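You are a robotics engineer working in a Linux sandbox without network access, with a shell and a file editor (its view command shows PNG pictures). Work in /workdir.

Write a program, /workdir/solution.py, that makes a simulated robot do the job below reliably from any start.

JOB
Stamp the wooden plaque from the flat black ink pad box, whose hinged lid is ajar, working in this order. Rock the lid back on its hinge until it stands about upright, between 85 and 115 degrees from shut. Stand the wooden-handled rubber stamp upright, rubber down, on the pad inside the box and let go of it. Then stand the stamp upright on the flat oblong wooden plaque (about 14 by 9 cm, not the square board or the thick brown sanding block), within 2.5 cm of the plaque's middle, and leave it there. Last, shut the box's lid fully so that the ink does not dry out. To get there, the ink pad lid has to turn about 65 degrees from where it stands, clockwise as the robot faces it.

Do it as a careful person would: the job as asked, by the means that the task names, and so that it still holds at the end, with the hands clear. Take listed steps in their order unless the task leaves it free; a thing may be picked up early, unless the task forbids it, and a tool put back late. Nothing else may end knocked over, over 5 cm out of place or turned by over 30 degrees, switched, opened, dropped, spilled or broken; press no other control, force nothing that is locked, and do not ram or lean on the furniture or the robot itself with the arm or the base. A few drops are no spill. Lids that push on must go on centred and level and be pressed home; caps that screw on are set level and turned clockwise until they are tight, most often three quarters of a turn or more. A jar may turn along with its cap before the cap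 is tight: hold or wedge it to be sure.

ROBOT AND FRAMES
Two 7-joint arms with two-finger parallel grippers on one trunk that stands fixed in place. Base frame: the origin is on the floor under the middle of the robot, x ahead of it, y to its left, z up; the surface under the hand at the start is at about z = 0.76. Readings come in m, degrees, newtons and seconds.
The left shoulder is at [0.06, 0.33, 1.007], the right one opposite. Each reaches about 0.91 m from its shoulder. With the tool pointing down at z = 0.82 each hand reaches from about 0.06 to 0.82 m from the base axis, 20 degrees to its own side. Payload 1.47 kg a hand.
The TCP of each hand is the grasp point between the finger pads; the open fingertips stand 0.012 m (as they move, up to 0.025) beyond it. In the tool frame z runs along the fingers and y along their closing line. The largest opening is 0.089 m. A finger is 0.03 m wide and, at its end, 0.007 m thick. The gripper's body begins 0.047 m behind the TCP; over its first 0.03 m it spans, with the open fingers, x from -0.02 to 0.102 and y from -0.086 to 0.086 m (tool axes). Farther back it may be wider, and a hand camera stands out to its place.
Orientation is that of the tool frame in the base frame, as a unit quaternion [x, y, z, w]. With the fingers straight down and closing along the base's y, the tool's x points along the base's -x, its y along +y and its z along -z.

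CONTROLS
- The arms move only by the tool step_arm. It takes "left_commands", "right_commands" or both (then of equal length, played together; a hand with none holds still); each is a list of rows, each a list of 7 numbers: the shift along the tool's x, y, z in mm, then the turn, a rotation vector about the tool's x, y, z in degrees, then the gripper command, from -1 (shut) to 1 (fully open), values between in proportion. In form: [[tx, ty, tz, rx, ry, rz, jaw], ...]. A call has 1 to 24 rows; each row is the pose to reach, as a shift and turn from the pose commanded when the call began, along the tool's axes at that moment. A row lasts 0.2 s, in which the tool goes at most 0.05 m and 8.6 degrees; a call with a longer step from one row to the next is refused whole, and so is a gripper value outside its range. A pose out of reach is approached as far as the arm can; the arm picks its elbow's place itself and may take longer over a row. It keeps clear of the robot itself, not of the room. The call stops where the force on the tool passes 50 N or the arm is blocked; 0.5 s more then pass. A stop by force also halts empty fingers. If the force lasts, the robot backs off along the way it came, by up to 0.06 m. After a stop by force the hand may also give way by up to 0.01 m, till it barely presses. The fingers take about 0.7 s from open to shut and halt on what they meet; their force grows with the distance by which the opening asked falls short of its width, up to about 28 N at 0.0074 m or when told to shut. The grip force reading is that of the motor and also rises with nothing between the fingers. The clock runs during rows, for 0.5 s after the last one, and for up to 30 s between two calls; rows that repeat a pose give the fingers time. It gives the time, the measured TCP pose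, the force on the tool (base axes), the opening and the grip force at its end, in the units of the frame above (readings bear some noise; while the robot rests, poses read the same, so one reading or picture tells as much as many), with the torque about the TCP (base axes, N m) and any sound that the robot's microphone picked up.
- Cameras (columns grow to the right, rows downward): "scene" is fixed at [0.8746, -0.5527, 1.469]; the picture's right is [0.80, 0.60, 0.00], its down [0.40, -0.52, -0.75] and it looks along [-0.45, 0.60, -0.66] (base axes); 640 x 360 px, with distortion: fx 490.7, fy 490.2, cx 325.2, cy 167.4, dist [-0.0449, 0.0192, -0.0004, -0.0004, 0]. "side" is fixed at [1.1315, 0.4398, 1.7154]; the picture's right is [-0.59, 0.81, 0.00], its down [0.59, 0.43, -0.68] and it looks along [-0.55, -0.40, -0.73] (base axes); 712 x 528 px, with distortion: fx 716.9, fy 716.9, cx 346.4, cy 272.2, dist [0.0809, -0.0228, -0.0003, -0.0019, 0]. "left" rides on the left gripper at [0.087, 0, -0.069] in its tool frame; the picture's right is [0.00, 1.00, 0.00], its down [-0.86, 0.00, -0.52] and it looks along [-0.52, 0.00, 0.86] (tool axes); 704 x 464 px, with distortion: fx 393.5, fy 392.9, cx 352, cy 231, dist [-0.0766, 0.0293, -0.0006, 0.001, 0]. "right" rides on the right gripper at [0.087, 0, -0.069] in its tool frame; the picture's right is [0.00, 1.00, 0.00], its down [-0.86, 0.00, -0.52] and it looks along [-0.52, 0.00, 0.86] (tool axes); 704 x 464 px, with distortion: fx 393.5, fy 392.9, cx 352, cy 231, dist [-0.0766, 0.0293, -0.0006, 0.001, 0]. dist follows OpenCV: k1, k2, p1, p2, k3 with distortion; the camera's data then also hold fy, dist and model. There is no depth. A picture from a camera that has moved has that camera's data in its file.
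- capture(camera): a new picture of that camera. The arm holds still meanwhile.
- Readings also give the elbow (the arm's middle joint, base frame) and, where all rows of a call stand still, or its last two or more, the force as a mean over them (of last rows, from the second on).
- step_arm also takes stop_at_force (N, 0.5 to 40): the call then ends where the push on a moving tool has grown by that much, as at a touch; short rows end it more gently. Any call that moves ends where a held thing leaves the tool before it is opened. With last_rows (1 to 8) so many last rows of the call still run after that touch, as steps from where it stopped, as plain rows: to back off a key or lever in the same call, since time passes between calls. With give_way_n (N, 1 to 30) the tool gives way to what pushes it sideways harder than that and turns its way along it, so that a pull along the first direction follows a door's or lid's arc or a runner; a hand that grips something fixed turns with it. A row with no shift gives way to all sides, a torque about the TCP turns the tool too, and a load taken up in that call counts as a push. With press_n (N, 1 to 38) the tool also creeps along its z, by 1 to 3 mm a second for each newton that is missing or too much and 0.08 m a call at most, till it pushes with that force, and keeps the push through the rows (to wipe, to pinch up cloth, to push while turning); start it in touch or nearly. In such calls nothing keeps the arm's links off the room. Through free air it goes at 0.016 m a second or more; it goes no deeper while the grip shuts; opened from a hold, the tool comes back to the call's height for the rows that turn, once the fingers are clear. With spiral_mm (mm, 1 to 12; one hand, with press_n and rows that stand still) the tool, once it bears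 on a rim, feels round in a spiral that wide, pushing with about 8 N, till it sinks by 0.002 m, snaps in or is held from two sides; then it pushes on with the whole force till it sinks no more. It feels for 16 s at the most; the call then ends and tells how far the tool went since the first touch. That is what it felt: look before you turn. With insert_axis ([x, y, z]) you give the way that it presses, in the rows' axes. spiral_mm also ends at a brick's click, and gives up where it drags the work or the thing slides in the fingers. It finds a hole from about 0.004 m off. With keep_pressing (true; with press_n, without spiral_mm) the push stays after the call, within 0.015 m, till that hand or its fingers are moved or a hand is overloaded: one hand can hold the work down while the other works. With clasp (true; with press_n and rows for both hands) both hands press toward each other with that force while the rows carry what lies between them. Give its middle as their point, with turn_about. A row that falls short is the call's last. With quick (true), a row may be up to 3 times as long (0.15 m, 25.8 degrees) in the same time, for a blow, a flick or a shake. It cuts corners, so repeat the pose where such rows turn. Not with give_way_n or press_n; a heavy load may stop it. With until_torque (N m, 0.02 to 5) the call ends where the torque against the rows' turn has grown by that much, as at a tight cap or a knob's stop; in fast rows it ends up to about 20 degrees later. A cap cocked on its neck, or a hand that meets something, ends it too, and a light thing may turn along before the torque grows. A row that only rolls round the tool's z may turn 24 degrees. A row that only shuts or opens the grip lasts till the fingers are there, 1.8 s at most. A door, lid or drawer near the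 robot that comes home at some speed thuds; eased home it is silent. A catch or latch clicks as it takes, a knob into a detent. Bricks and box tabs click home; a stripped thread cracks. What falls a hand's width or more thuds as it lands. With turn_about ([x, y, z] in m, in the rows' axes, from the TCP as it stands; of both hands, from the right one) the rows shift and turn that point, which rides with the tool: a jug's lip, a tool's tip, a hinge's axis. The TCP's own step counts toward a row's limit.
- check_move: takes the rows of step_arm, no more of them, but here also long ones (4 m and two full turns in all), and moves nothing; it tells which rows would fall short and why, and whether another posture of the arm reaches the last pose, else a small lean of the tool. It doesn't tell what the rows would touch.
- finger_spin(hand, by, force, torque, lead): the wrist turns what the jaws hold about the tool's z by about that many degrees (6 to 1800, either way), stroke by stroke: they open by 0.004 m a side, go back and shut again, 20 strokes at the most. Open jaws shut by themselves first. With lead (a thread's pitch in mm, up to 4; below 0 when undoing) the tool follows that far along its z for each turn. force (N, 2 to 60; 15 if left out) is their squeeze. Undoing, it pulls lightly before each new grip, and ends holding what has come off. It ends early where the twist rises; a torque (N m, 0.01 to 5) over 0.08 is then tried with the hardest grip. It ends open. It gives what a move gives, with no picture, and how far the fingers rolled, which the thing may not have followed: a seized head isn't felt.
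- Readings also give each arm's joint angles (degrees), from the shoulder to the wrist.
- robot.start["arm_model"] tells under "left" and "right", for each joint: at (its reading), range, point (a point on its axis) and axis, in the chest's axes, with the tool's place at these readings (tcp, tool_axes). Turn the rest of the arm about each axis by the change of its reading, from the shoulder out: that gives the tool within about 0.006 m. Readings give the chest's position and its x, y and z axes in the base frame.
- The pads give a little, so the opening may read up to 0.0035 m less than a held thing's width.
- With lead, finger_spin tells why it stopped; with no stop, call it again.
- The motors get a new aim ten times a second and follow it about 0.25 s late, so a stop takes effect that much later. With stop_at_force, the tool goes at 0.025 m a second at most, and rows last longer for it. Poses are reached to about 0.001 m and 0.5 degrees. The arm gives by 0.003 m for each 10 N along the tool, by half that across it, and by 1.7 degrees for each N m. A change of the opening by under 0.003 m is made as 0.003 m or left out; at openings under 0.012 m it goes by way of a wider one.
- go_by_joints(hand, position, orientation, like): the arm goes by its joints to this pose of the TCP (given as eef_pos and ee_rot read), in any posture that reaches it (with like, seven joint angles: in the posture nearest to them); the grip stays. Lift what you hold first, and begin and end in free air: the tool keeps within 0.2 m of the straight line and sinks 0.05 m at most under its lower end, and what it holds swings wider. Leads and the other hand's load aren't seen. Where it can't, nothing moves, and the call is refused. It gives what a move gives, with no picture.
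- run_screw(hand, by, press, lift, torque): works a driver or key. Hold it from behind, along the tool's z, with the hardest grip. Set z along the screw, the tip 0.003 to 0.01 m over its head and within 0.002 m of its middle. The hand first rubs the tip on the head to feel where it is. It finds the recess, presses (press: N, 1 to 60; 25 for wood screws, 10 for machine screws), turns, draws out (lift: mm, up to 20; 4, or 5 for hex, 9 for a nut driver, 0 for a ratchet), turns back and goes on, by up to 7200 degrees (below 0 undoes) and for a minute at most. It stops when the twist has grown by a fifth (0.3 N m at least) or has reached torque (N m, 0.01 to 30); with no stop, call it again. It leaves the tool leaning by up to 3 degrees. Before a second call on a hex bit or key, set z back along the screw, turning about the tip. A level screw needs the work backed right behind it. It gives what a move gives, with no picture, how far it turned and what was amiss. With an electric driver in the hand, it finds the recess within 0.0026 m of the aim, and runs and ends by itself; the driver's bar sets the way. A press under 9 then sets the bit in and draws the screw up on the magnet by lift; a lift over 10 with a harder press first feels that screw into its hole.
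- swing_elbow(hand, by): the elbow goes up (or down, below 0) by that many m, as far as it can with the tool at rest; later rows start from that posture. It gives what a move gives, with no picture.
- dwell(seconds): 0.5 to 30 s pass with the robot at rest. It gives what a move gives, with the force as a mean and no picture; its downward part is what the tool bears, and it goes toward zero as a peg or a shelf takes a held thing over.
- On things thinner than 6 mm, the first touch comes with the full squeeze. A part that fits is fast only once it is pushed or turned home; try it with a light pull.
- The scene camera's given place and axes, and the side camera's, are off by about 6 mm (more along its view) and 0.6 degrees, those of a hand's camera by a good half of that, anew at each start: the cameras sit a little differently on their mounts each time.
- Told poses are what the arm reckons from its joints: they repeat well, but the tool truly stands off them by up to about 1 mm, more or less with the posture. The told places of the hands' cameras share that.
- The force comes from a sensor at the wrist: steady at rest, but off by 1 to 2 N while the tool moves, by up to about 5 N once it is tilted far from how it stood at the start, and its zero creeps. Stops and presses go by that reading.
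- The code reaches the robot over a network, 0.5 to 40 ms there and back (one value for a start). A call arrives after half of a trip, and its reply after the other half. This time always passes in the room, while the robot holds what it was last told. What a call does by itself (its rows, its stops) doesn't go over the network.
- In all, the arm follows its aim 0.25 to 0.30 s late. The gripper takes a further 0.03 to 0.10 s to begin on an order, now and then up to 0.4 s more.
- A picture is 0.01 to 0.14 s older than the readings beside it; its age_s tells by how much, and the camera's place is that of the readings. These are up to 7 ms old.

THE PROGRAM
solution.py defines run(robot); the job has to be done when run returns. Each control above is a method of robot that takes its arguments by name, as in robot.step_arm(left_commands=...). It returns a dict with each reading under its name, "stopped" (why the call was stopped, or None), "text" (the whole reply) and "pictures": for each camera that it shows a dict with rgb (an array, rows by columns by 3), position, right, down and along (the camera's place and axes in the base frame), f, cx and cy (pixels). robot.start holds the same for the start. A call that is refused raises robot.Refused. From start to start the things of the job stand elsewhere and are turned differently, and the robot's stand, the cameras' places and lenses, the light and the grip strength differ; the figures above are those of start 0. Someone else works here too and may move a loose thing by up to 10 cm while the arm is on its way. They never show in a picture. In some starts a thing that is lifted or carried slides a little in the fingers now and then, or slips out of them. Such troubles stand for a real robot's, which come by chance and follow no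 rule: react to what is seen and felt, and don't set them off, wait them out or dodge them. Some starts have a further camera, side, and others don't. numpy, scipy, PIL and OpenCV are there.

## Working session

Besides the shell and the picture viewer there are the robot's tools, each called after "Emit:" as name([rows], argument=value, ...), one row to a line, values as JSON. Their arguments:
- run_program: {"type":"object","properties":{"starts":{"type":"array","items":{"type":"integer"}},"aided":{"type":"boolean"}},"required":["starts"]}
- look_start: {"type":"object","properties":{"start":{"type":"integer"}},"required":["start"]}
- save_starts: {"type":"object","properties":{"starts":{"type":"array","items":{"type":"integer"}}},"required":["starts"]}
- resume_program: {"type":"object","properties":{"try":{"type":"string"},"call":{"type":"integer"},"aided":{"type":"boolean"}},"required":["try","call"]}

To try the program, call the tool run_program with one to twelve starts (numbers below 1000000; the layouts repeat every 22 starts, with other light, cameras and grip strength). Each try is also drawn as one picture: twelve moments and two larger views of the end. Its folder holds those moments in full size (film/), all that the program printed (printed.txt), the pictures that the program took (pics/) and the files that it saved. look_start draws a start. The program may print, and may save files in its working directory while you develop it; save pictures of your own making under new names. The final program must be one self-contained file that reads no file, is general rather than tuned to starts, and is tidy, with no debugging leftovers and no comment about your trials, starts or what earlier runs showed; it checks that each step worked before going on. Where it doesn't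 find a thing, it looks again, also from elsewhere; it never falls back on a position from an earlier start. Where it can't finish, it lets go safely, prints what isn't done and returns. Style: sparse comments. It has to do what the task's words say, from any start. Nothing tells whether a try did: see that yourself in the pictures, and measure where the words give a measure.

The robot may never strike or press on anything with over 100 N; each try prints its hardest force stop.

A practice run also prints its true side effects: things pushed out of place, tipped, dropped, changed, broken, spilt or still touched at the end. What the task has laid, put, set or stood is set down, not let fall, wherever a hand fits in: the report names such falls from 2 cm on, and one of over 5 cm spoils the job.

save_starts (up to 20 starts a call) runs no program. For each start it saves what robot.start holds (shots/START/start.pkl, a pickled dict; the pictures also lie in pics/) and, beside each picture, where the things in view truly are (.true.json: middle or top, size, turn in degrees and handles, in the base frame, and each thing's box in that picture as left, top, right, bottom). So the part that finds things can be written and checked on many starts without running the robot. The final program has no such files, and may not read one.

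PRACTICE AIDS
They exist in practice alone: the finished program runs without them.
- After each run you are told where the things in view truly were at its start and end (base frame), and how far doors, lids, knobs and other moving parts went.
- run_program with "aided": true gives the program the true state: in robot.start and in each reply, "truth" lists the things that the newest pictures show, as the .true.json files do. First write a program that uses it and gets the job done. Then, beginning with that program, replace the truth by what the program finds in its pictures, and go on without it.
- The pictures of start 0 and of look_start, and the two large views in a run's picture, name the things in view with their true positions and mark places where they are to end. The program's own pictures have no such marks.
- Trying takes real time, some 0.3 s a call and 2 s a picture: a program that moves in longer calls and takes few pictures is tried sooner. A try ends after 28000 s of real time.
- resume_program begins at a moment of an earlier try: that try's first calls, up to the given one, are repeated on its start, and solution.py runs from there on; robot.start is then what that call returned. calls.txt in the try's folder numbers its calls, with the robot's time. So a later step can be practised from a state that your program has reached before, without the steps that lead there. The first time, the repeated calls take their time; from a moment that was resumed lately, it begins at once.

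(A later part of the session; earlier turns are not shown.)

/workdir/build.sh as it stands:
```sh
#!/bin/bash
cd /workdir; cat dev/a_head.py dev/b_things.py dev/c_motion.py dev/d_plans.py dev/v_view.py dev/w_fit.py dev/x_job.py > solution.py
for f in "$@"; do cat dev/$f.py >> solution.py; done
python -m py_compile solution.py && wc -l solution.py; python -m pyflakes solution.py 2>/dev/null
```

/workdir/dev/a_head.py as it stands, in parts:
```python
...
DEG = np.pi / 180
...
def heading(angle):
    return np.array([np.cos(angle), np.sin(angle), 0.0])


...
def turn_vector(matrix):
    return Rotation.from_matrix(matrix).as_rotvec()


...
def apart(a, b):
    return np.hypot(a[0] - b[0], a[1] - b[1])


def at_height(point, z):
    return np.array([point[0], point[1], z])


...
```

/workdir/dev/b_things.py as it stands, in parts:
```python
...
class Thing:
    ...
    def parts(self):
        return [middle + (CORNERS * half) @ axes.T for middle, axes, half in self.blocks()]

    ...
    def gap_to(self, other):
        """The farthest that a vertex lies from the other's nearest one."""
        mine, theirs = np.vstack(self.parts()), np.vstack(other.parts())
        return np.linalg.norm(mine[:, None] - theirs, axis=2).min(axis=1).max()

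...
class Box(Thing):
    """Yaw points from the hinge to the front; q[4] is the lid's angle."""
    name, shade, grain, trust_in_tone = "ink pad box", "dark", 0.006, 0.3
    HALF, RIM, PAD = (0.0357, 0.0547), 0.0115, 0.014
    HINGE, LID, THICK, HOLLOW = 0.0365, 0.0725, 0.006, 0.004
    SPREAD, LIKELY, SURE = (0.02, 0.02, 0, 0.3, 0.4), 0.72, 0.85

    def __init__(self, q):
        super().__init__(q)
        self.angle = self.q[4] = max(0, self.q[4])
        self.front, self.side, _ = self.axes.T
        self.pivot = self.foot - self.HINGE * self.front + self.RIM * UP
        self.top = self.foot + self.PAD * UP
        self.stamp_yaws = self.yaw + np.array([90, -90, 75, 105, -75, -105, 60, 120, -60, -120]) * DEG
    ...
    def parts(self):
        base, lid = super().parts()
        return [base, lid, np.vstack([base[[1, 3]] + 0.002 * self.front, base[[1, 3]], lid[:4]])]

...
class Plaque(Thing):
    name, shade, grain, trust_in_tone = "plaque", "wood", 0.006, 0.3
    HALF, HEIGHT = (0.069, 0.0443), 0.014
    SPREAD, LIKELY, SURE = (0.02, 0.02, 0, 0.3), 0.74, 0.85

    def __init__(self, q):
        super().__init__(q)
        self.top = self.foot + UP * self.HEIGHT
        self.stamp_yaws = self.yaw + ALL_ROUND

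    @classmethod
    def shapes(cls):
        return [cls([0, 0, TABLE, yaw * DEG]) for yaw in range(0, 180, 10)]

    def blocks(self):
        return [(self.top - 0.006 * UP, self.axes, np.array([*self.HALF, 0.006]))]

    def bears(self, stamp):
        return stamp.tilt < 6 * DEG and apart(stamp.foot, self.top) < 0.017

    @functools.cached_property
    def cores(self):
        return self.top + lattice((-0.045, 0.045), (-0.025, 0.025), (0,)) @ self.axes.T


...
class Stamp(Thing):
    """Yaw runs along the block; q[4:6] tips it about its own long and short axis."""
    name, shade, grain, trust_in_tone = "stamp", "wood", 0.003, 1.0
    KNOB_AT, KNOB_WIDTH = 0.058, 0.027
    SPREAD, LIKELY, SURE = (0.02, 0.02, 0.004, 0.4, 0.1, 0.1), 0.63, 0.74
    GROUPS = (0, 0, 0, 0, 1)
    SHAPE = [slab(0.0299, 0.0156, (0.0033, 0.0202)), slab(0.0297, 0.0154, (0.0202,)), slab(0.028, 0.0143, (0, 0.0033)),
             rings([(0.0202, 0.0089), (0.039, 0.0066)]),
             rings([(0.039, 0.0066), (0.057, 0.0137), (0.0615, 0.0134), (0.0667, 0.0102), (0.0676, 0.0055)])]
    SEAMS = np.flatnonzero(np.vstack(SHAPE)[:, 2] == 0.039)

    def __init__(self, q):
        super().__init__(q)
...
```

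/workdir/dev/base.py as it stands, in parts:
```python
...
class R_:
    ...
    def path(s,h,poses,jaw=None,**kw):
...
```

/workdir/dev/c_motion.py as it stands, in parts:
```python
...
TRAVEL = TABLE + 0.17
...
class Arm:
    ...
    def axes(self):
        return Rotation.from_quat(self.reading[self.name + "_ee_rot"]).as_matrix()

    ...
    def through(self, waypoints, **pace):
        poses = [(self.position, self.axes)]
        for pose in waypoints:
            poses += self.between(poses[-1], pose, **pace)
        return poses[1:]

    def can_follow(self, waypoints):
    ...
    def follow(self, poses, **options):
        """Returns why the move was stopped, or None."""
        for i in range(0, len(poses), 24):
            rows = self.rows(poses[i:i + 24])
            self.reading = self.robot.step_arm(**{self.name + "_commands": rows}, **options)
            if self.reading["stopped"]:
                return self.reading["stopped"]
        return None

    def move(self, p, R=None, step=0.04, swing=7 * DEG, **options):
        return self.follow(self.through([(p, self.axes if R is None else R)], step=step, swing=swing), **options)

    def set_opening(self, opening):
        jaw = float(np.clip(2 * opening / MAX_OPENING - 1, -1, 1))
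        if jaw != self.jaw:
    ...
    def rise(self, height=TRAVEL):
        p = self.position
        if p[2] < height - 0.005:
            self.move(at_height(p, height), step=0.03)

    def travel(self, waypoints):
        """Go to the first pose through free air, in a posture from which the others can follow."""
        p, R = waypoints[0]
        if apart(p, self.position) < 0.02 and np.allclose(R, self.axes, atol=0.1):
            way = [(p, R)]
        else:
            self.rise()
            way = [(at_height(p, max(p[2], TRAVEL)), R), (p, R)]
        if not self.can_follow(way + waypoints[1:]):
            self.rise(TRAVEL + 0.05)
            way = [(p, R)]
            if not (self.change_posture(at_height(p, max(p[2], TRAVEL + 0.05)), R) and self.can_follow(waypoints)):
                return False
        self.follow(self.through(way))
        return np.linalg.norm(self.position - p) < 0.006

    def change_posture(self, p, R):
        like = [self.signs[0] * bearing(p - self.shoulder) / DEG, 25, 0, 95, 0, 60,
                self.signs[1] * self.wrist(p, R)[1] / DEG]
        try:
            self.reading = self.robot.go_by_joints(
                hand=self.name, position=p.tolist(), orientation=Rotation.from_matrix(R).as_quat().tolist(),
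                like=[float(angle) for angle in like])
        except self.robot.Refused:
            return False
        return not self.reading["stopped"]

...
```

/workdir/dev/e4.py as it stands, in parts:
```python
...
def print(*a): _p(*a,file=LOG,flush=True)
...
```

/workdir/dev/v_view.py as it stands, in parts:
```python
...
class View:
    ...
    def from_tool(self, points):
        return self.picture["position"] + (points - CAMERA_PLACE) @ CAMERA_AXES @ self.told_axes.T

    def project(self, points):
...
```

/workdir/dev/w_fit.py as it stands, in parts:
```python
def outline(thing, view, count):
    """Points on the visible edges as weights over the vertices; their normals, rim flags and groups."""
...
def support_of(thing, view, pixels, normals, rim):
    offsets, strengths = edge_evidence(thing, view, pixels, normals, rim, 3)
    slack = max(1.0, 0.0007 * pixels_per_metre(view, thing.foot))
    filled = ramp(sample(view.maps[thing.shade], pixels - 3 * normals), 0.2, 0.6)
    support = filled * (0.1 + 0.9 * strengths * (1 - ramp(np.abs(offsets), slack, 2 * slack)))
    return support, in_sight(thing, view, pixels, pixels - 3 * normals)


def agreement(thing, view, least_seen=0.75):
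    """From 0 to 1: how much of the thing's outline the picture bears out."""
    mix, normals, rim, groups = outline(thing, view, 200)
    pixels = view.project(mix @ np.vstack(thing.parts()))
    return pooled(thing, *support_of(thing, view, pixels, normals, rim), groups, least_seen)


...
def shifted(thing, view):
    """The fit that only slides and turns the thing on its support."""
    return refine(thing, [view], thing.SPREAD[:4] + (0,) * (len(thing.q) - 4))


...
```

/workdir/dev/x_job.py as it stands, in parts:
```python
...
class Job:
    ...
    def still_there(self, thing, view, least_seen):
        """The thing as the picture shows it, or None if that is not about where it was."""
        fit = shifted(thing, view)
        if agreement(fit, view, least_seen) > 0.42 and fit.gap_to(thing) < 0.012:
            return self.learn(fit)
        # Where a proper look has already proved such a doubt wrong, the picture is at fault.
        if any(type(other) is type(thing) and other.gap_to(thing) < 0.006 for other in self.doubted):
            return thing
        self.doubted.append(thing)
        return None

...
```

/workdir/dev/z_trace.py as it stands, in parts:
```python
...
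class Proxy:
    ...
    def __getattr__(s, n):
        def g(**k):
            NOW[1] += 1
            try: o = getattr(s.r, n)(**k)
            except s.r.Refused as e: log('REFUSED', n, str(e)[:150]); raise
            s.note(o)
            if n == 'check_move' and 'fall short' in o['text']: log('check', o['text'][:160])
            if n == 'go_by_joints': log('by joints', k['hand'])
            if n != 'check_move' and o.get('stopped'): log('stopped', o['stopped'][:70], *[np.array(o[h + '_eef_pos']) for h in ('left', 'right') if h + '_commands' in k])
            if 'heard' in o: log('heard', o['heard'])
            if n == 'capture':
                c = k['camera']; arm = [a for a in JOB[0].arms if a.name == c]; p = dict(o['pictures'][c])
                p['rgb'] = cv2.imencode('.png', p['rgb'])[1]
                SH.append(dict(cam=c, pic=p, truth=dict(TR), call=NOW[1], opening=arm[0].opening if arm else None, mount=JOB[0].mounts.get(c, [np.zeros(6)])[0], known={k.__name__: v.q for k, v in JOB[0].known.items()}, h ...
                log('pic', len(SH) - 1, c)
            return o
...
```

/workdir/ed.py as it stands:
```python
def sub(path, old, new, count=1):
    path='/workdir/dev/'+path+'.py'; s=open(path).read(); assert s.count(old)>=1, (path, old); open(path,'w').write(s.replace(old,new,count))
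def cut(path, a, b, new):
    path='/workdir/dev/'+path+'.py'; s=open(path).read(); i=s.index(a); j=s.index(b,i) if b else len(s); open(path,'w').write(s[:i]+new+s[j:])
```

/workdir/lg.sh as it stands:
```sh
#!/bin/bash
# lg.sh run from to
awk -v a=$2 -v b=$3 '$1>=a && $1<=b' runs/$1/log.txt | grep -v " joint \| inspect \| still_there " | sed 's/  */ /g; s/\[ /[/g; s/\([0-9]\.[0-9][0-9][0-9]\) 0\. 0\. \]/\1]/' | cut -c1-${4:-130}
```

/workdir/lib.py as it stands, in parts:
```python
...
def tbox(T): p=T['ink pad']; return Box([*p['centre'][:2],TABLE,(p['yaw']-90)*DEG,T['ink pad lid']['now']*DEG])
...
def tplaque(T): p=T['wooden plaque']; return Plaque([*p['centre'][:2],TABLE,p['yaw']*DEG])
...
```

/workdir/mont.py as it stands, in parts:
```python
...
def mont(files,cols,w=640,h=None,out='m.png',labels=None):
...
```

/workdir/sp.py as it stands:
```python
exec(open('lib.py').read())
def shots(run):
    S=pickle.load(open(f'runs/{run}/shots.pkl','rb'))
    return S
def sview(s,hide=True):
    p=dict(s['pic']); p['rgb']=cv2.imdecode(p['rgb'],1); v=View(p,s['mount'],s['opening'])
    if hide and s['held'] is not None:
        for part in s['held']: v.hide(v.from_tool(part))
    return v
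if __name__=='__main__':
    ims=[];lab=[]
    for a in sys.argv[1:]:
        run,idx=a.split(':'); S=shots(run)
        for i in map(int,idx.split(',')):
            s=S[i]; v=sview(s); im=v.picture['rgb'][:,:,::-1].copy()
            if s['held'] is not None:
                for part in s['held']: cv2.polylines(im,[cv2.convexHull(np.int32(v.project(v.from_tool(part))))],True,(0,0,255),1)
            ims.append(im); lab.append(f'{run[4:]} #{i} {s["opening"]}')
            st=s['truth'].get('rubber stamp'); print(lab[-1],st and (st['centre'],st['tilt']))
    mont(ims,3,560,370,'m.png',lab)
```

Emit:
resume_program(try="013_start113", call=27, aided=true)

```text
start 113: the program ran to its end; ended at 67 s after 1 calls; force stops 0; side effects: none; picture: runs/014_start113/film.png
truly, at the start (base frame, m): ink pad lid middle [0.428, -0.21, 0.797], turned to 34.8 degrees (shut 0.0, open 180.0); rubber stamp middle [0.445, 0.204, 0.794], turned -90.0 degrees; ink pad middle [0.43, -0.202, 0.767], turned 171.0 degrees; wooden plaque top [0.65, 0.07, 0.774], turned 0.0 degrees; paint brush middle [0.4, -0.4, 0.767], turned 0.0 degrees; wooden plaque middle [0.65, 0.07, 0.767], turned 0.0 degrees; small wooden block middle [0.6, 0.19, 0.765], turned -12.0 degrees; square base board middle [0.4, -0.5, 0.766], turned 0.0 degrees; spring clamp middle [0.632, -0.454, 0.773], turned 21.0 degrees; index card middle [0.635, -0.356, 0.76], turned 0.0 degrees; small wooden block middle [0.638, 0.225, 0.765], turned 8.0 degrees; stir stick middle [0.638, -0.278, 0.761], turned 14.0 degrees; small wooden block middle [0.695, 0.185, 0.765], turned 30.0 degrees; small wooden block middle [0.605, 0.295, 0.765], turned 80.0 degrees; battery candle button middle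 [0.776, 0.15, 0.778], slid to -0.0 (shut 0.0, open 0.003); wooden finial middle [0.69, 0.29, 0.785], turned 0.0 degrees
truly, at the end (base frame, m): ink pad lid middle [0.426, -0.226, 0.807], turned to 63.3 degrees (shut 0.0, open 180.0); rubber stamp middle [0.445, 0.204, 0.794], turned -90.0 degrees; ink pad middle [0.43, -0.203, 0.767], turned 171.0 degrees; wooden plaque top [0.65, 0.07, 0.774], turned 0.0 degrees; paint brush middle [0.4, -0.4, 0.767], turned 0.0 degrees; stir stick middle [0.638, -0.278, 0.761], turned 14.0 degrees; square base board middle [0.4, -0.5, 0.766], turned 0.0 degrees; index card middle [0.635, -0.356, 0.76], turned 0.0 degrees; spring clamp middle [0.632, -0.454, 0.773], turned 21.0 degrees; pencil middle [0.65, -0.58, 0.764], turned 12.0 degrees; wooden plaque middle [0.65, 0.07, 0.767], turned 0.0 degrees; lid middle [0.795, -0.12, 0.832], turned -90.0 degrees; chalk paint jar middle [0.795, -0.12, 0.798], turned -90.0 degrees; paint cup middle [0.818, -0.225, 0.78], turned 0.0 degrees; small wooden block middle [0.6, 0.19, 0.765], turned -12.0 degrees; sanding block middle [0.798, 0.015, 0.775], turned 64.0 degrees
truly, parts that move: ink pad lid turns from 0 (shut) to 180 (open) degrees: 34.8 at the start, 34.8 to 63.3 on the way, 63.3 at the end; battery candle button slides from 0 (shut) to 3 (open) mm: -0 at the start, -0 to -0 on the way, -0 at the end
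time_s: 66.9
left_eef_pos: [0.4308, -0.1855, 0.8415]
left_ee_rot: [-0.637, 0.747, -0.128, -0.14]
left_contact_force: [-0.7, 0.4, -0.2]
left_wrist_torque: [-0.06, -0.09, 0.04]
left_opening: 0.0
left_grasp_force: 22.9
left_joint angles: [52.4, 72.3, -29.1, 26.9, -133.0, -72.7, 116.4]
left_elbow: [0.259, 0.113, 1.0519]
left hand out of reach, approached as far as the arm can: row 15 (row 15: the arm is stretched; short by 0.005 m and 0.0 degrees)
right_eef_pos: [0.4401, -0.5499, 1.0301]
right_ee_rot: [0.965, -0.261, -0.001, -0.001]
right_contact_force: [-0.2, -0.1, -0.1]
right_wrist_torque: [0.01, -0.03, 0.0]
right_opening: 0.0888
right_grasp_force: 0.0
right_joint angles: [-31.4, -7.6, 1.3, 114.8, 0.3, 72.8, 0.0]
right_elbow: [0.0718, -0.3361, 1.3039]
left joints allow a turn about the tool's z of: [300.0, -60.0]
chest position: [0.0, 0.0001, 1.0068]
chest axes: [[1.0, 0.0, 0.0], [0.0, 1.0
None [ 0.42654453 -0.22059127  0.84852032] 63.1
```

```bash
cd /workdir; cp /tmp/keep.py solution.py; awk '$1>=143 && $1<=158' runs/013_start202/log.txt | cut -c1-220; ./lg.sh 013_start202 162 215 190 | grep -v "pic \|locate\|matches\|agree" | uniq
```

```text
143   312     pic 31 left
143   312     matches (0.799 Plaque[  0.8     0.023   0.76  179.92 ]~3mm) (0.53 Plaque[ 0.944 -0.045  0.76  63.467]~147mm)
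143   312     joint 0.86 Plaque[  0.8     0.021   0.76  180.119]~1mm
143   312     joint 0.86 Plaque[0.8   0.021 0.76  0.   ]~1mm
143   312     joint 0.86 Plaque[ 0.8    0.021  0.76  -0.012]~1mm
143   312     -> Plaque[ 0.8    0.021  0.76  -0.012]~1mm
143   312    -> Plaque[ 0.8    0.021  0.76  -0.012]~1mm
143   312   pick_up Stamp[  0.776  -0.162   0.774 149.24    0.      0.   ]~3mm .
150   325    pic 32 right
150   325    still_there Stamp[  0.776  -0.162   0.774 149.24    0.      0.   ]~3mm . 0.6
150   325     agree 0.85 Stamp[  0.774  -0.162   0.774 149.481   0.      0.   ]~2mm
150   325     -> Stamp[  0.774  -0.162   0.774 149.481   0.      0.   ]~2mm
152   329    pic 33 right
152   329    still_there Stamp[  0.774  -0.162   0.774 149.481   0.      0.   ]~2mm . 0.3
152   329     agree 0.81 Stamp[  0.774  -0.161   0.773 149.285   0.      0.   ]~2mm
152   329     -> Stamp[  0.774  -0.161   0.774 149.285   0.      0.   ]~1mm
154   332    carried right [ 0.773 -0.163  0.858] lean 30 legs 1 opening 0.0265
154   332    -> Plaque[ 0.8    0.021  0.76  -0.012]~1mm
154   332   bring_over Plaque[ 0.8    0.021  0.76  -0.012]~1mm
155   332    check right hand would fall short: row 8, 9 (row 8: joint 1 at its end (1 is at the shoulder); short by 0.022 m and 0.0 degrees; another posture of the arm reaches th
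156   332    check right hand would fall short: row 9, 10, 11 (row 9: joint 1 at its end (1 is at the shoulder); short by 0.003 m and 0.0 degrees; another posture of the arm reach
156   332    !! Setback the hand does not reach the place for the stamp
156   332  clear_hands
162 340 stand_stamp_on Plaque
183 374 -> Plaque[0.798 0.018 0.76 0.14 ]~3mm
186 376 -> Stamp[0.771 -0.16 0.774 150.765 -0.367 -0.819]~5mm
186 376 -> Stamp[0.771 -0.16 0.774 150.765]~5mm
193 384 -> Box[0.772 -0.16 0.76 58.098 92.55 ]~3mm
193 384 pick_up Stamp[0.771 -0.16 0.774 150.765]~5mm .
196 391 by joints right
200 394 -> Stamp[0.776 -0.162 0.774 150.06 0. 0. ]~3mm
202 397 -> Stamp[0.776 -0.162 0.774 149.272]~2mm
204 400 carried right [0.775 -0.164 0.858] lean 30 legs 1 opening 0.0265
204 400 -> Plaque[0.798 0.018 0.76 0.14 ]~3mm
204 400 bring_over Plaque[0.798 0.018 0.76 0.14 ]~3mm
206 403 carried right [0.797 0.017 0.859] lean 30 legs 2 opening 0.0265
207 403 -> Plaque[0.801 0.018 0.76 -0.004]~2mm
207 403 -> (Plaque[0.801 0.018 0.76 -0.004]~2mm ([0.8 0.017 0.835] .))
207 403 set_down ([0.8 0.017 0.835] .)
208 404 carried right [0.799 0.017 0.858] lean 30 legs 1 opening 0.0265
209 409 stopped stopped in row 20 (right hand): the force on the tool changed by as mu [0.8 0.017 0.835]
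211 412 -> right
212 412 shut_lid
```

```bash
cd /workdir; python - <<'E'
from ed import *
sub('c_motion','''            if self.reading["stopped"]:
                return self.reading["stopped"]
        return None
''','''            if self.reading["stopped"]:
                return self.reading["stopped"]
            if not self.is_at(*poses[i:i + 24][-1]):
                return "out of reach"
        return None

    def is_at(self, p, R):
        return np.linalg.norm(self.position - p) < 0.005 and np.linalg.norm(turn_vector(self.axes.T @ R)) < 4 * DEG
''')
cut('c_motion','        if not self.can_follow(way + waypoints[1:]):','    def change_posture','''        if self.can_follow(way + waypoints[1:]) and not self.follow(self.through(way)):
            # The arm may arrive in another posture than was foreseen.
            if len(waypoints) == 1 or self.can_follow(waypoints[1:]):
                return True
        self.rise(TRAVEL + 0.05)
        above = at_height(p, max(p[2], TRAVEL + 0.05))
        return self.change_posture(above, R) and self.can_follow(waypoints) and not self.move(p, R)

''')
E
sed -i 's/grep -v " joint \\| inspect \\| still_there "/grep -v " joint 0\\| inspect \\| still_there "/' lg.sh; cat lg.sh
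./build.sh z_trace z_topple; ./lg.sh 013_start203 60 130 150 | grep -v "pic \|locate\|matches (\|agree" | uniq;  ./lg.sh 013_start209 52 130 150 | grep -v "pic \|locate\|matches (\|agree" | uniq
```

```text
#!/bin/bash
# lg.sh run from to
awk -v a=$2 -v b=$3 '$1>=a && $1<=b' runs/$1/log.txt | grep -v " joint 0\| inspect \| still_there " | sed 's/  */ /g; s/\[ /[/g; s/\([0-9]\.[0-9][0-9][0-9]\) 0\. 0\. \]/\1]/' | cut -c1-${4:-130}
1425 solution.py
 60 154 TILT 1 94 [0.546, -0.042, 0.78]
 60 156 stopped stopped in row 3 (left hand): the held thing left the tool; the comman [0.628 -0.008 0.93 ]
 66 165 -> Box[0.628 -0.009 0.76 184.189 96.871]~2mm
 66 165 !! Setback the stamp is not held by its knob
 66 165 clear_hands
 67 169 open_lid
 75 179 -> Box[0.628 -0.008 0.76 183.967 97.081]~2mm
 75 179 stand_stamp_on Box
 82 195 -> Stamp[0.574 -0.067 0.777 231.191 93.494 -0.899]~1mm,tilt 93/93
 82 195 move_aside Stamp[0.574 -0.067 0.777 231.191 93.494 -0.899]~1mm,tilt 93/93 Box[0.628 -0.008 0.76 183.967 97.081]~2mm
 82 195 survey
 92 210 pick_up Stamp[0.574 -0.067 0.777 231.191 93.494 -0.899]~1mm,tilt 93/93 .
 95 217 check left hand would fall short: row 20, 21, 22, 23, 24 (row 20: joint 6 at its end (1 is at the shoulder); short by 0.004 m and 7.0 degrees;
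 96 221 by joints left
100 224 -> Stamp[0.574 -0.068 0.775 230.832 93.494 -0.899]~2mm,tilt 93/93
102 228 -> Stamp[0.574 -0.068 0.773 230.678 93.494 -0.899]~5mm,tilt 93/93
104 231 carried left [0.522 -0.026 0.83 ] lean 50 legs 1 opening 0.027
104 231 -> Spot[0.52 0.04 0.76][15.999 -0.231]
104 231 bring_over Spot[0.52 0.04 0.76][15.999 -0.231]
106 231 TILT 93 16 [0.521, 0.041, 0.836]
106 236 carried left [0.522 0.034 0.87 ] lean -27 legs 1 opening 0.027
106 236 -> (Spot[0.52 0.04 0.76][15.999 -0.231] ([0.521 0.033 0.832] .))
106 236 set_down ([0.521 0.033 0.832] .)
107 237 carried left [0.521 0.032 0.87 ] lean -28 legs 1 opening 0.027
109 244 stopped stopped in row 5 (left hand): the force on the tool changed by as much [0.521 0.032 0.831]
110 244 TILT 15 0 [0.524, 0.032, 0.794]
111 247 -> left
121 262 -> Stamp[0.524 0.032 0.76 18.164 0.058 -0.022]~1mm
121 262 -> Stamp[0.524 0.032 0.76 18.164]~1mm
121 262 pick_up Stamp[0.524 0.032 0.76 18.164]~1mm .
123 265 check left hand would fall short: row 18, 19, 20, 21, 22, 23, 24 (row 18: the arm is stretched; short by 0.01 m and 7.0 degrees; another postu
125 270 by joints left
129 273 -> Stamp[0.523 0.033 0.76 17.832]~1mm
 52 166 -> Stamp[0.632 0.173 0.76 90.159]~1mm
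 54 169 carried left [0.631 0.174 0.859] lean 12 legs 1 opening 0.0264
 54 169 -> Box[0.437 0.098 0.76 160.193 99.046]~3mm
 54 169 bring_over Box[0.437 0.098 0.76 160.193 99.046]~3mm
 56 169 TILT 1 93 [0.526, 0.197, 0.775]
 56 170 stopped stopped in row 5 (left hand): the held thing left the tool; the comman [0.548 0.19 0.859]
 56 170 carried left [0.548 0.19 0.859] lean 12 legs 2 opening 0.0
 56 170 !! Setback the stamp is not held by its knob
 56 170 clear_hands
 58 172 open_lid
 62 179 -> Box[0.436 0.095 0.76 159.703 98.789]~3mm
 62 179 stand_stamp_on Box
 70 194 check right hand would fall short: row 7, 8, 9, 10, 11, 12, 13, 14, 15, 16, 17, 18 (row 7: joint 3 at its end (1 is at the shoulder); short by
 72 201 by joints right
 75 202 -> Stamp[0.561 0.193 0.776 263.414 93.676 1.42 ]~2mm,tilt 94/93
 75 202 move_aside Stamp[0.561 0.193 0.776 263.414 93.676 1.42 ]~2mm,tilt 94/93 Box[0.436 0.095 0.76 159.703 98.789]~3mm
 75 202 survey
 83 213 pick_up Stamp[0.561 0.193 0.776 263.414 93.676 1.42 ]~2mm,tilt 94/93 .
 89 223 -> Stamp[0.56 0.194 0.778 263.302 93.676 1.42 ]~1mm,tilt 94/93
 91 227 -> Stamp[0.56 0.194 0.778 263.44 93.676 1.42 ]~0mm,tilt 94/93
 93 228 TILT 93 46 [0.521, 0.197, 0.794]
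 93 230 carried right [0.493 0.201 0.829] lean 50 legs 1 opening 0.0268
 93 230 -> Spot[0.56 0.1 0.76][15.998 0.364]
 93 230 bring_over Spot[0.56 0.1 0.76][15.998 0.364]
 95 230 TILT 46 51 [0.538, 0.148, 0.834]
 96 235 TILT 51 82 [0.542, 0.13, 0.853]
 96 238 carried right [0.564 0.095 0.872] lean -27 legs 3 opening 0.0281
 96 238 -> (Spot[0.56 0.1 0.76][15.998 0.364] ([0.563 0.094 0.833] .))
 96 238 set_down ([0.563 0.094 0.833] .)
 97 239 carried right [0.564 0.094 0.871] lean -28 legs 1 opening 0.0281
100 248 TILT 83 93 [0.548, 0.118, 0.775]
101 251 -> right
106 258 matches
110 266 -> Stamp[0.532 0.147 0.776 31.809 93.518 -1.101]~2mm,tilt 94/93
110 266 move_aside Stamp[0.532 0.147 0.776 31.809 93.518 -1.101]~2mm,tilt 94/93 Box[0.436 0.095 0.76 159.703 98.789]~2mm
110 266 survey
118 276 pick_up Stamp[0.532 0.147 0.776 31.809 93.518 -1.101]~2mm,tilt 94/93 .
124 288 -> Stamp[0.532 0.147 0.778 31.224 93.518 -1.101]~1mm,tilt 94/93
126 292 -> Stamp[0.531 0.146 0.778 31.515 93.518 -1.101]~1mm,tilt 94/93
128 295 carried right [0.565 0.09 0.829] lean 50 legs 1 opening 0.0268
128 295 -> Spot[0.6 0.08 0.76][15.999 -0.283]
128 295 bring_over Spot[0.6 0.08 0.76][15.999 -0.283]
130 295 TILT 93 55 [0.596, 0.092, 0.813]
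```

```bash
cd /workdir; ./lg.sh 013_start203 48 66 150 | uniq; grep -c "> None" runs/013*/log.txt; for r in runs/013*; do grep -B3 -- "-> None" $r/log.txt | grep agree | sed "s|^|${r:13} |" | sed 's/  */ /g' | cut -c1-120; done
```

```text
 48 142 by joints left
 52 144 pic 12 left
 52 144 agree 0.80 Stamp[0.644 0.174 0.756 90.156 -0. 0. ]~4mm
 52 144 -> Stamp[0.644 0.174 0.76 90.156]~1mm
 54 148 pic 13 left
 54 148 agree 0.88 Stamp[0.644 0.174 0.757 90.171 -0. 0. ]~3mm
 54 148 -> Stamp[0.644 0.174 0.76 90.171]~1mm
 56 152 carried left [0.643 0.173 0.859] lean 12 legs 1 opening 0.0262
 56 152 -> Box[0.628 -0.008 0.76 183.947 97.148]~2mm
 56 152 bring_over Box[0.628 -0.008 0.76 183.947 97.148]~2mm
 58 154 carried left [0.628 -0.007 0.858] lean 12 legs 2 opening 0.0262
 59 154 pic 14 left
 59 154 agree 0.40 Box[0.627 -0.008 0.76 184.228 97.148]~3mm
 59 154 -> None
 59 154 locate Box
 60 154 TILT 1 94 [0.546, -0.042, 0.78]
 60 156 stopped stopped in row 3 (left hand): the held thing left the tool; the comman [0.628 -0.008 0.93 ]
 63 158 pic 15 left
 63 158 agree 0.80 Box[0.628 -0.01 0.76 183.995 97.045]~3mm
 63 158 matches (0.798 Box[0.628 -0.01 0.76 183.994 97.045]~3mm) (0.641 Box[0.698 -0.004 0.76 4.497 185.195]~65mm)
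 66 165 pic 16 left
 66 165 matches (0.863 Box[0.628 -0.007 0.76 184.139 96.922]~2mm) (0.633 Box[0.654 -0.005 0.76 4.16 93.664]~70mm)
 66 165 -> Box[0.628 -0.009 0.76 184.189 96.871]~2mm
 66 165 !! Setback the stamp is not held by its knob
 66 165 clear_hands
runs/013_start113/log.txt:0
runs/013_start143/log.txt:0
runs/013_start201/log.txt:0
runs/013_start202/log.txt:0
runs/013_start203/log.txt:1
runs/013_start204/log.txt:0
runs/013_start205/log.txt:0
runs/013_start206/log.txt:0
runs/013_start207/log.txt:1
runs/013_start208/log.txt:0
runs/013_start209/log.txt:0
runs/013_start210/log.txt:0
t203 59 154 agree 0.40 Box[ 0.627 -0.008 0.76 184.228 97.148]~3mm
t207 31 76 agree 0.12 Box[ 0.595 -0.101 0.76 220.734 33.897]~92mm
```

```bash
cd /workdir; cat > ev20.py <<'E'
src=open('sp.py').read(); exec(src[:src.index("if __name__")])
R=[]
for d in sorted(glob.glob('runs/01[0-9]_*')):
    if not os.path.exists(d+'/shots.pkl'): continue
    for i,s in enumerate(shots(d[5:])):
        if s['held'] is None or s['opening'] is None or s['opening']<.02 or 'wooden plaque' not in s['truth']: continue
        v=sview(s); p=v.from_tool(np.zeros(3))
        for t in (tbox(s['truth']),tplaque(s['truth'])):
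            if apart(p,t.foot)<.02 and p[2]<.88:
                f=shifted(t,v); R.append((agreement(f,v,.3),d[5:],i,type(t).__name__,f.gap_to(t),s,f))
R.sort(key=lambda r:r[0]); print(len(R),np.array([r[0] for r in R])); ims=[];lab=[]
for a,run,i,k,g,s,f in R[:6]:
    v=sview(s); mix,normals,rim,groups=outline(f,v,260); px=v.project(mix@np.vstack(f.parts()))
    sup,seen=support_of(f,v,px,normals,rim); im=v.picture['rgb'][:,:,::-1].copy()
    for p,x,b in zip(px,sup,seen): cv2.circle(im,tuple(np.int32(p).tolist()),2,(255,0,0) if not b else (0,int(255*x),int(255*(1-x))),-1)
    ims.append(im); lab.append('%s %d %.2f'%(run,i,a))
mont(ims,3,480,316,'m.png',lab)
E
python ev20.py
```

```text
73 [0.53 0.53 0.54 0.54 0.59 0.6  0.64 0.66 0.68 0.69 0.69 0.7  0.7  0.72 0.72 0.74 0.76 0.77 0.77 0.77 0.79 0.79 0.79 0.8  0.8  0.81 0.81 0.81 0.81 0.83 0.84
 0.85 0.86 0.88 0.88 0.89 0.9  0.91 0.91 0.92 0.92 0.92 0.92 0.93 0.93 0.93 0.94 0.94 0.94 0.94 0.94 0.94 0.94 0.94 0.94 0.95 0.95 0.95 0.95 0.95 0.95 0.96
 0.96 0.96 0.96 0.96 0.97 0.97 0.97 0.97 0.97 0.98 1.  ]
```

View /workdir/m.png

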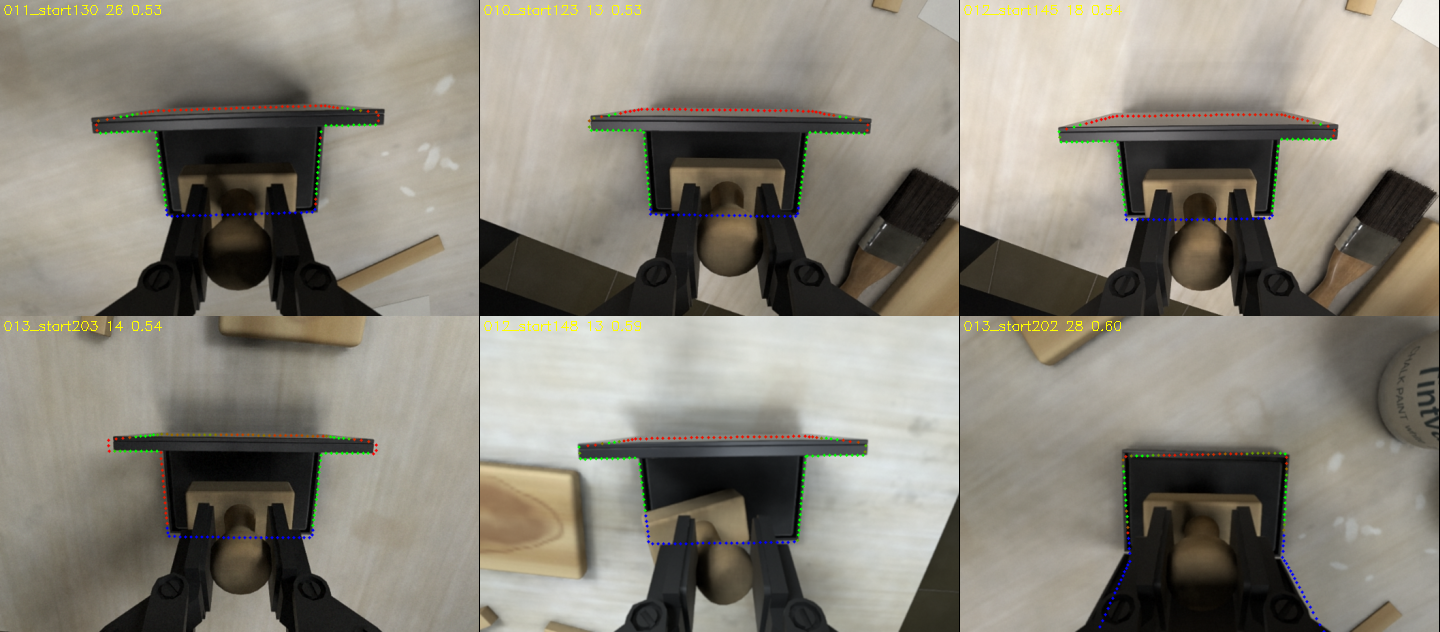

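```bash
cd /workdir; cat >> ev20.py <<'E'
rng=np.random.default_rng(0)
for lo,hi in((.012,.02),(.02,.04),(.04,.1)):
  for kind in ('Box','Plaque'):
    A=[]
    for a,run,i,k,g,s,f in R:
        if k!=kind: continue
        v=sview(s)
        for _ in range(6):
            q=f.q.copy(); q[:3]+=heading(rng.uniform(0,7))*rng.uniform(lo,hi); q[3]+=rng.normal()*3*DEG; t=type(f)(q); w=shifted(t,v)
            if w.gap_to(t)<.012 and apart(w.foot,f.foot)>.008: A.append(agreement(w,v,.3))
            else: A.append(0)
    print(lo,hi,kind,len(A),[('%.2f'%th,'%.2f'%np.mean(np.array(A)>th)) for th in(.25,.3,.35,.42,.5)])
print([(r[3][0],round(r[0],2)) for r in R[:30]])
E
python ev20.py | tail -7
```

```text
0.012 0.02 Box 234 [('0.25', '0.26'), ('0.30', '0.22'), ('0.35', '0.17'), ('0.42', '0.11'), ('0.50', '0.02')]
0.012 0.02 Plaque 204 [('0.25', '0.42'), ('0.30', '0.38'), ('0.35', '0.25'), ('0.42', '0.18'), ('0.50', '0.13')]
0.02 0.04 Box 234 [('0.25', '0.20'), ('0.30', '0.14'), ('0.35', '0.07'), ('0.42', '0.03'), ('0.50', '0.00')]
0.02 0.04 Plaque 204 [('0.25', '0.25'), ('0.30', '0.22'), ('0.35', '0.20'), ('0.42', '0.15'), ('0.50', '0.10')]
0.04 0.1 Box 234 [('0.25', '0.08'), ('0.30', '0.04'), ('0.35', '0.02'), ('0.42', '0.00'), ('0.50', '0.00')]
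0.04 0.1 Plaque 204 [('0.25', '0.05'), ('0.30', '0.04'), ('0.35', '0.04'), ('0.42', '0.02'), ('0.50', '0.01')]
[('B', np.float64(0.53)), ('B', np.float64(0.53)), ('B', np.float64(0.54)), ('B', np.float64(0.54)), ('B', np.float64(0.59)), ('B', np.float64(0.6)), ('B', np.float64(0.64)), ('B', np.float64(0.66)), ('B', np.float64(0.68)), ('B', np.float64(0.69)), ('B', np.float64(0.69)), ('B', np.float64(0.7)), ('P', np.float64(0.7)), ('B', np.float64(0.72)), ('B', np.float64(0.72)), ('B', np.float64(0.74)), ('B', np.float64(0.76)), ('P', np.float64(0.77)), ('P', np.float64(0.77)), ('B', np.float64(0.77)), ('B', np.float64(0.79)), ('B', np.float64(0.79)), ('B', np.float64(0.79)), ('B', np.float64(0.8)), ('B', np.float64(0.8)), ('B', np.float64(0.81)), ('B', np.float64(0.81)), ('B', np.float64(0.81)), ('B', np.float64(0.81)), ('P', np.float64(0.83))]
```

```bash
cd /workdir; python - <<'E'
from ed import *
sub('b_things','SPREAD, LIKELY, SURE = (0.02, 0.02, 0, 0.3, 0.4), 0.72, 0.85','SPREAD, UNMOVED, LIKELY, SURE = (0.02, 0.02, 0, 0.3, 0.4), 0.38, 0.72, 0.85')
sub('b_things','SPREAD, LIKELY, SURE = (0.02, 0.02, 0, 0.3), 0.74, 0.85','SPREAD, UNMOVED, LIKELY, SURE = (0.02, 0.02, 0, 0.3), 0.54, 0.74, 0.85')
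sub('b_things','SPREAD, LIKELY, SURE = (0.02, 0.02, 0.004, 0.4, 0.1, 0.1), 0.63, 0.74','SPREAD, UNMOVED, LIKELY, SURE = (0.02, 0.02, 0.004, 0.4, 0.1, 0.1), 0.42, 0.63, 0.74')
sub('x_job','least_seen) > 0.42 and','least_seen) > thing.UNMOVED and')
sub('z_trace',"            if n == 'go_by_joints'","            if n == 'step_arm' and 'out of reach' in o['text']: log('SHORT', [l[:150] for l in o['text'].split('\\n') if 'out of reach' in l])\n            if n == 'go_by_joints'")
E
./build.sh z_trace z_topple
```

```text
1426 solution.py
```

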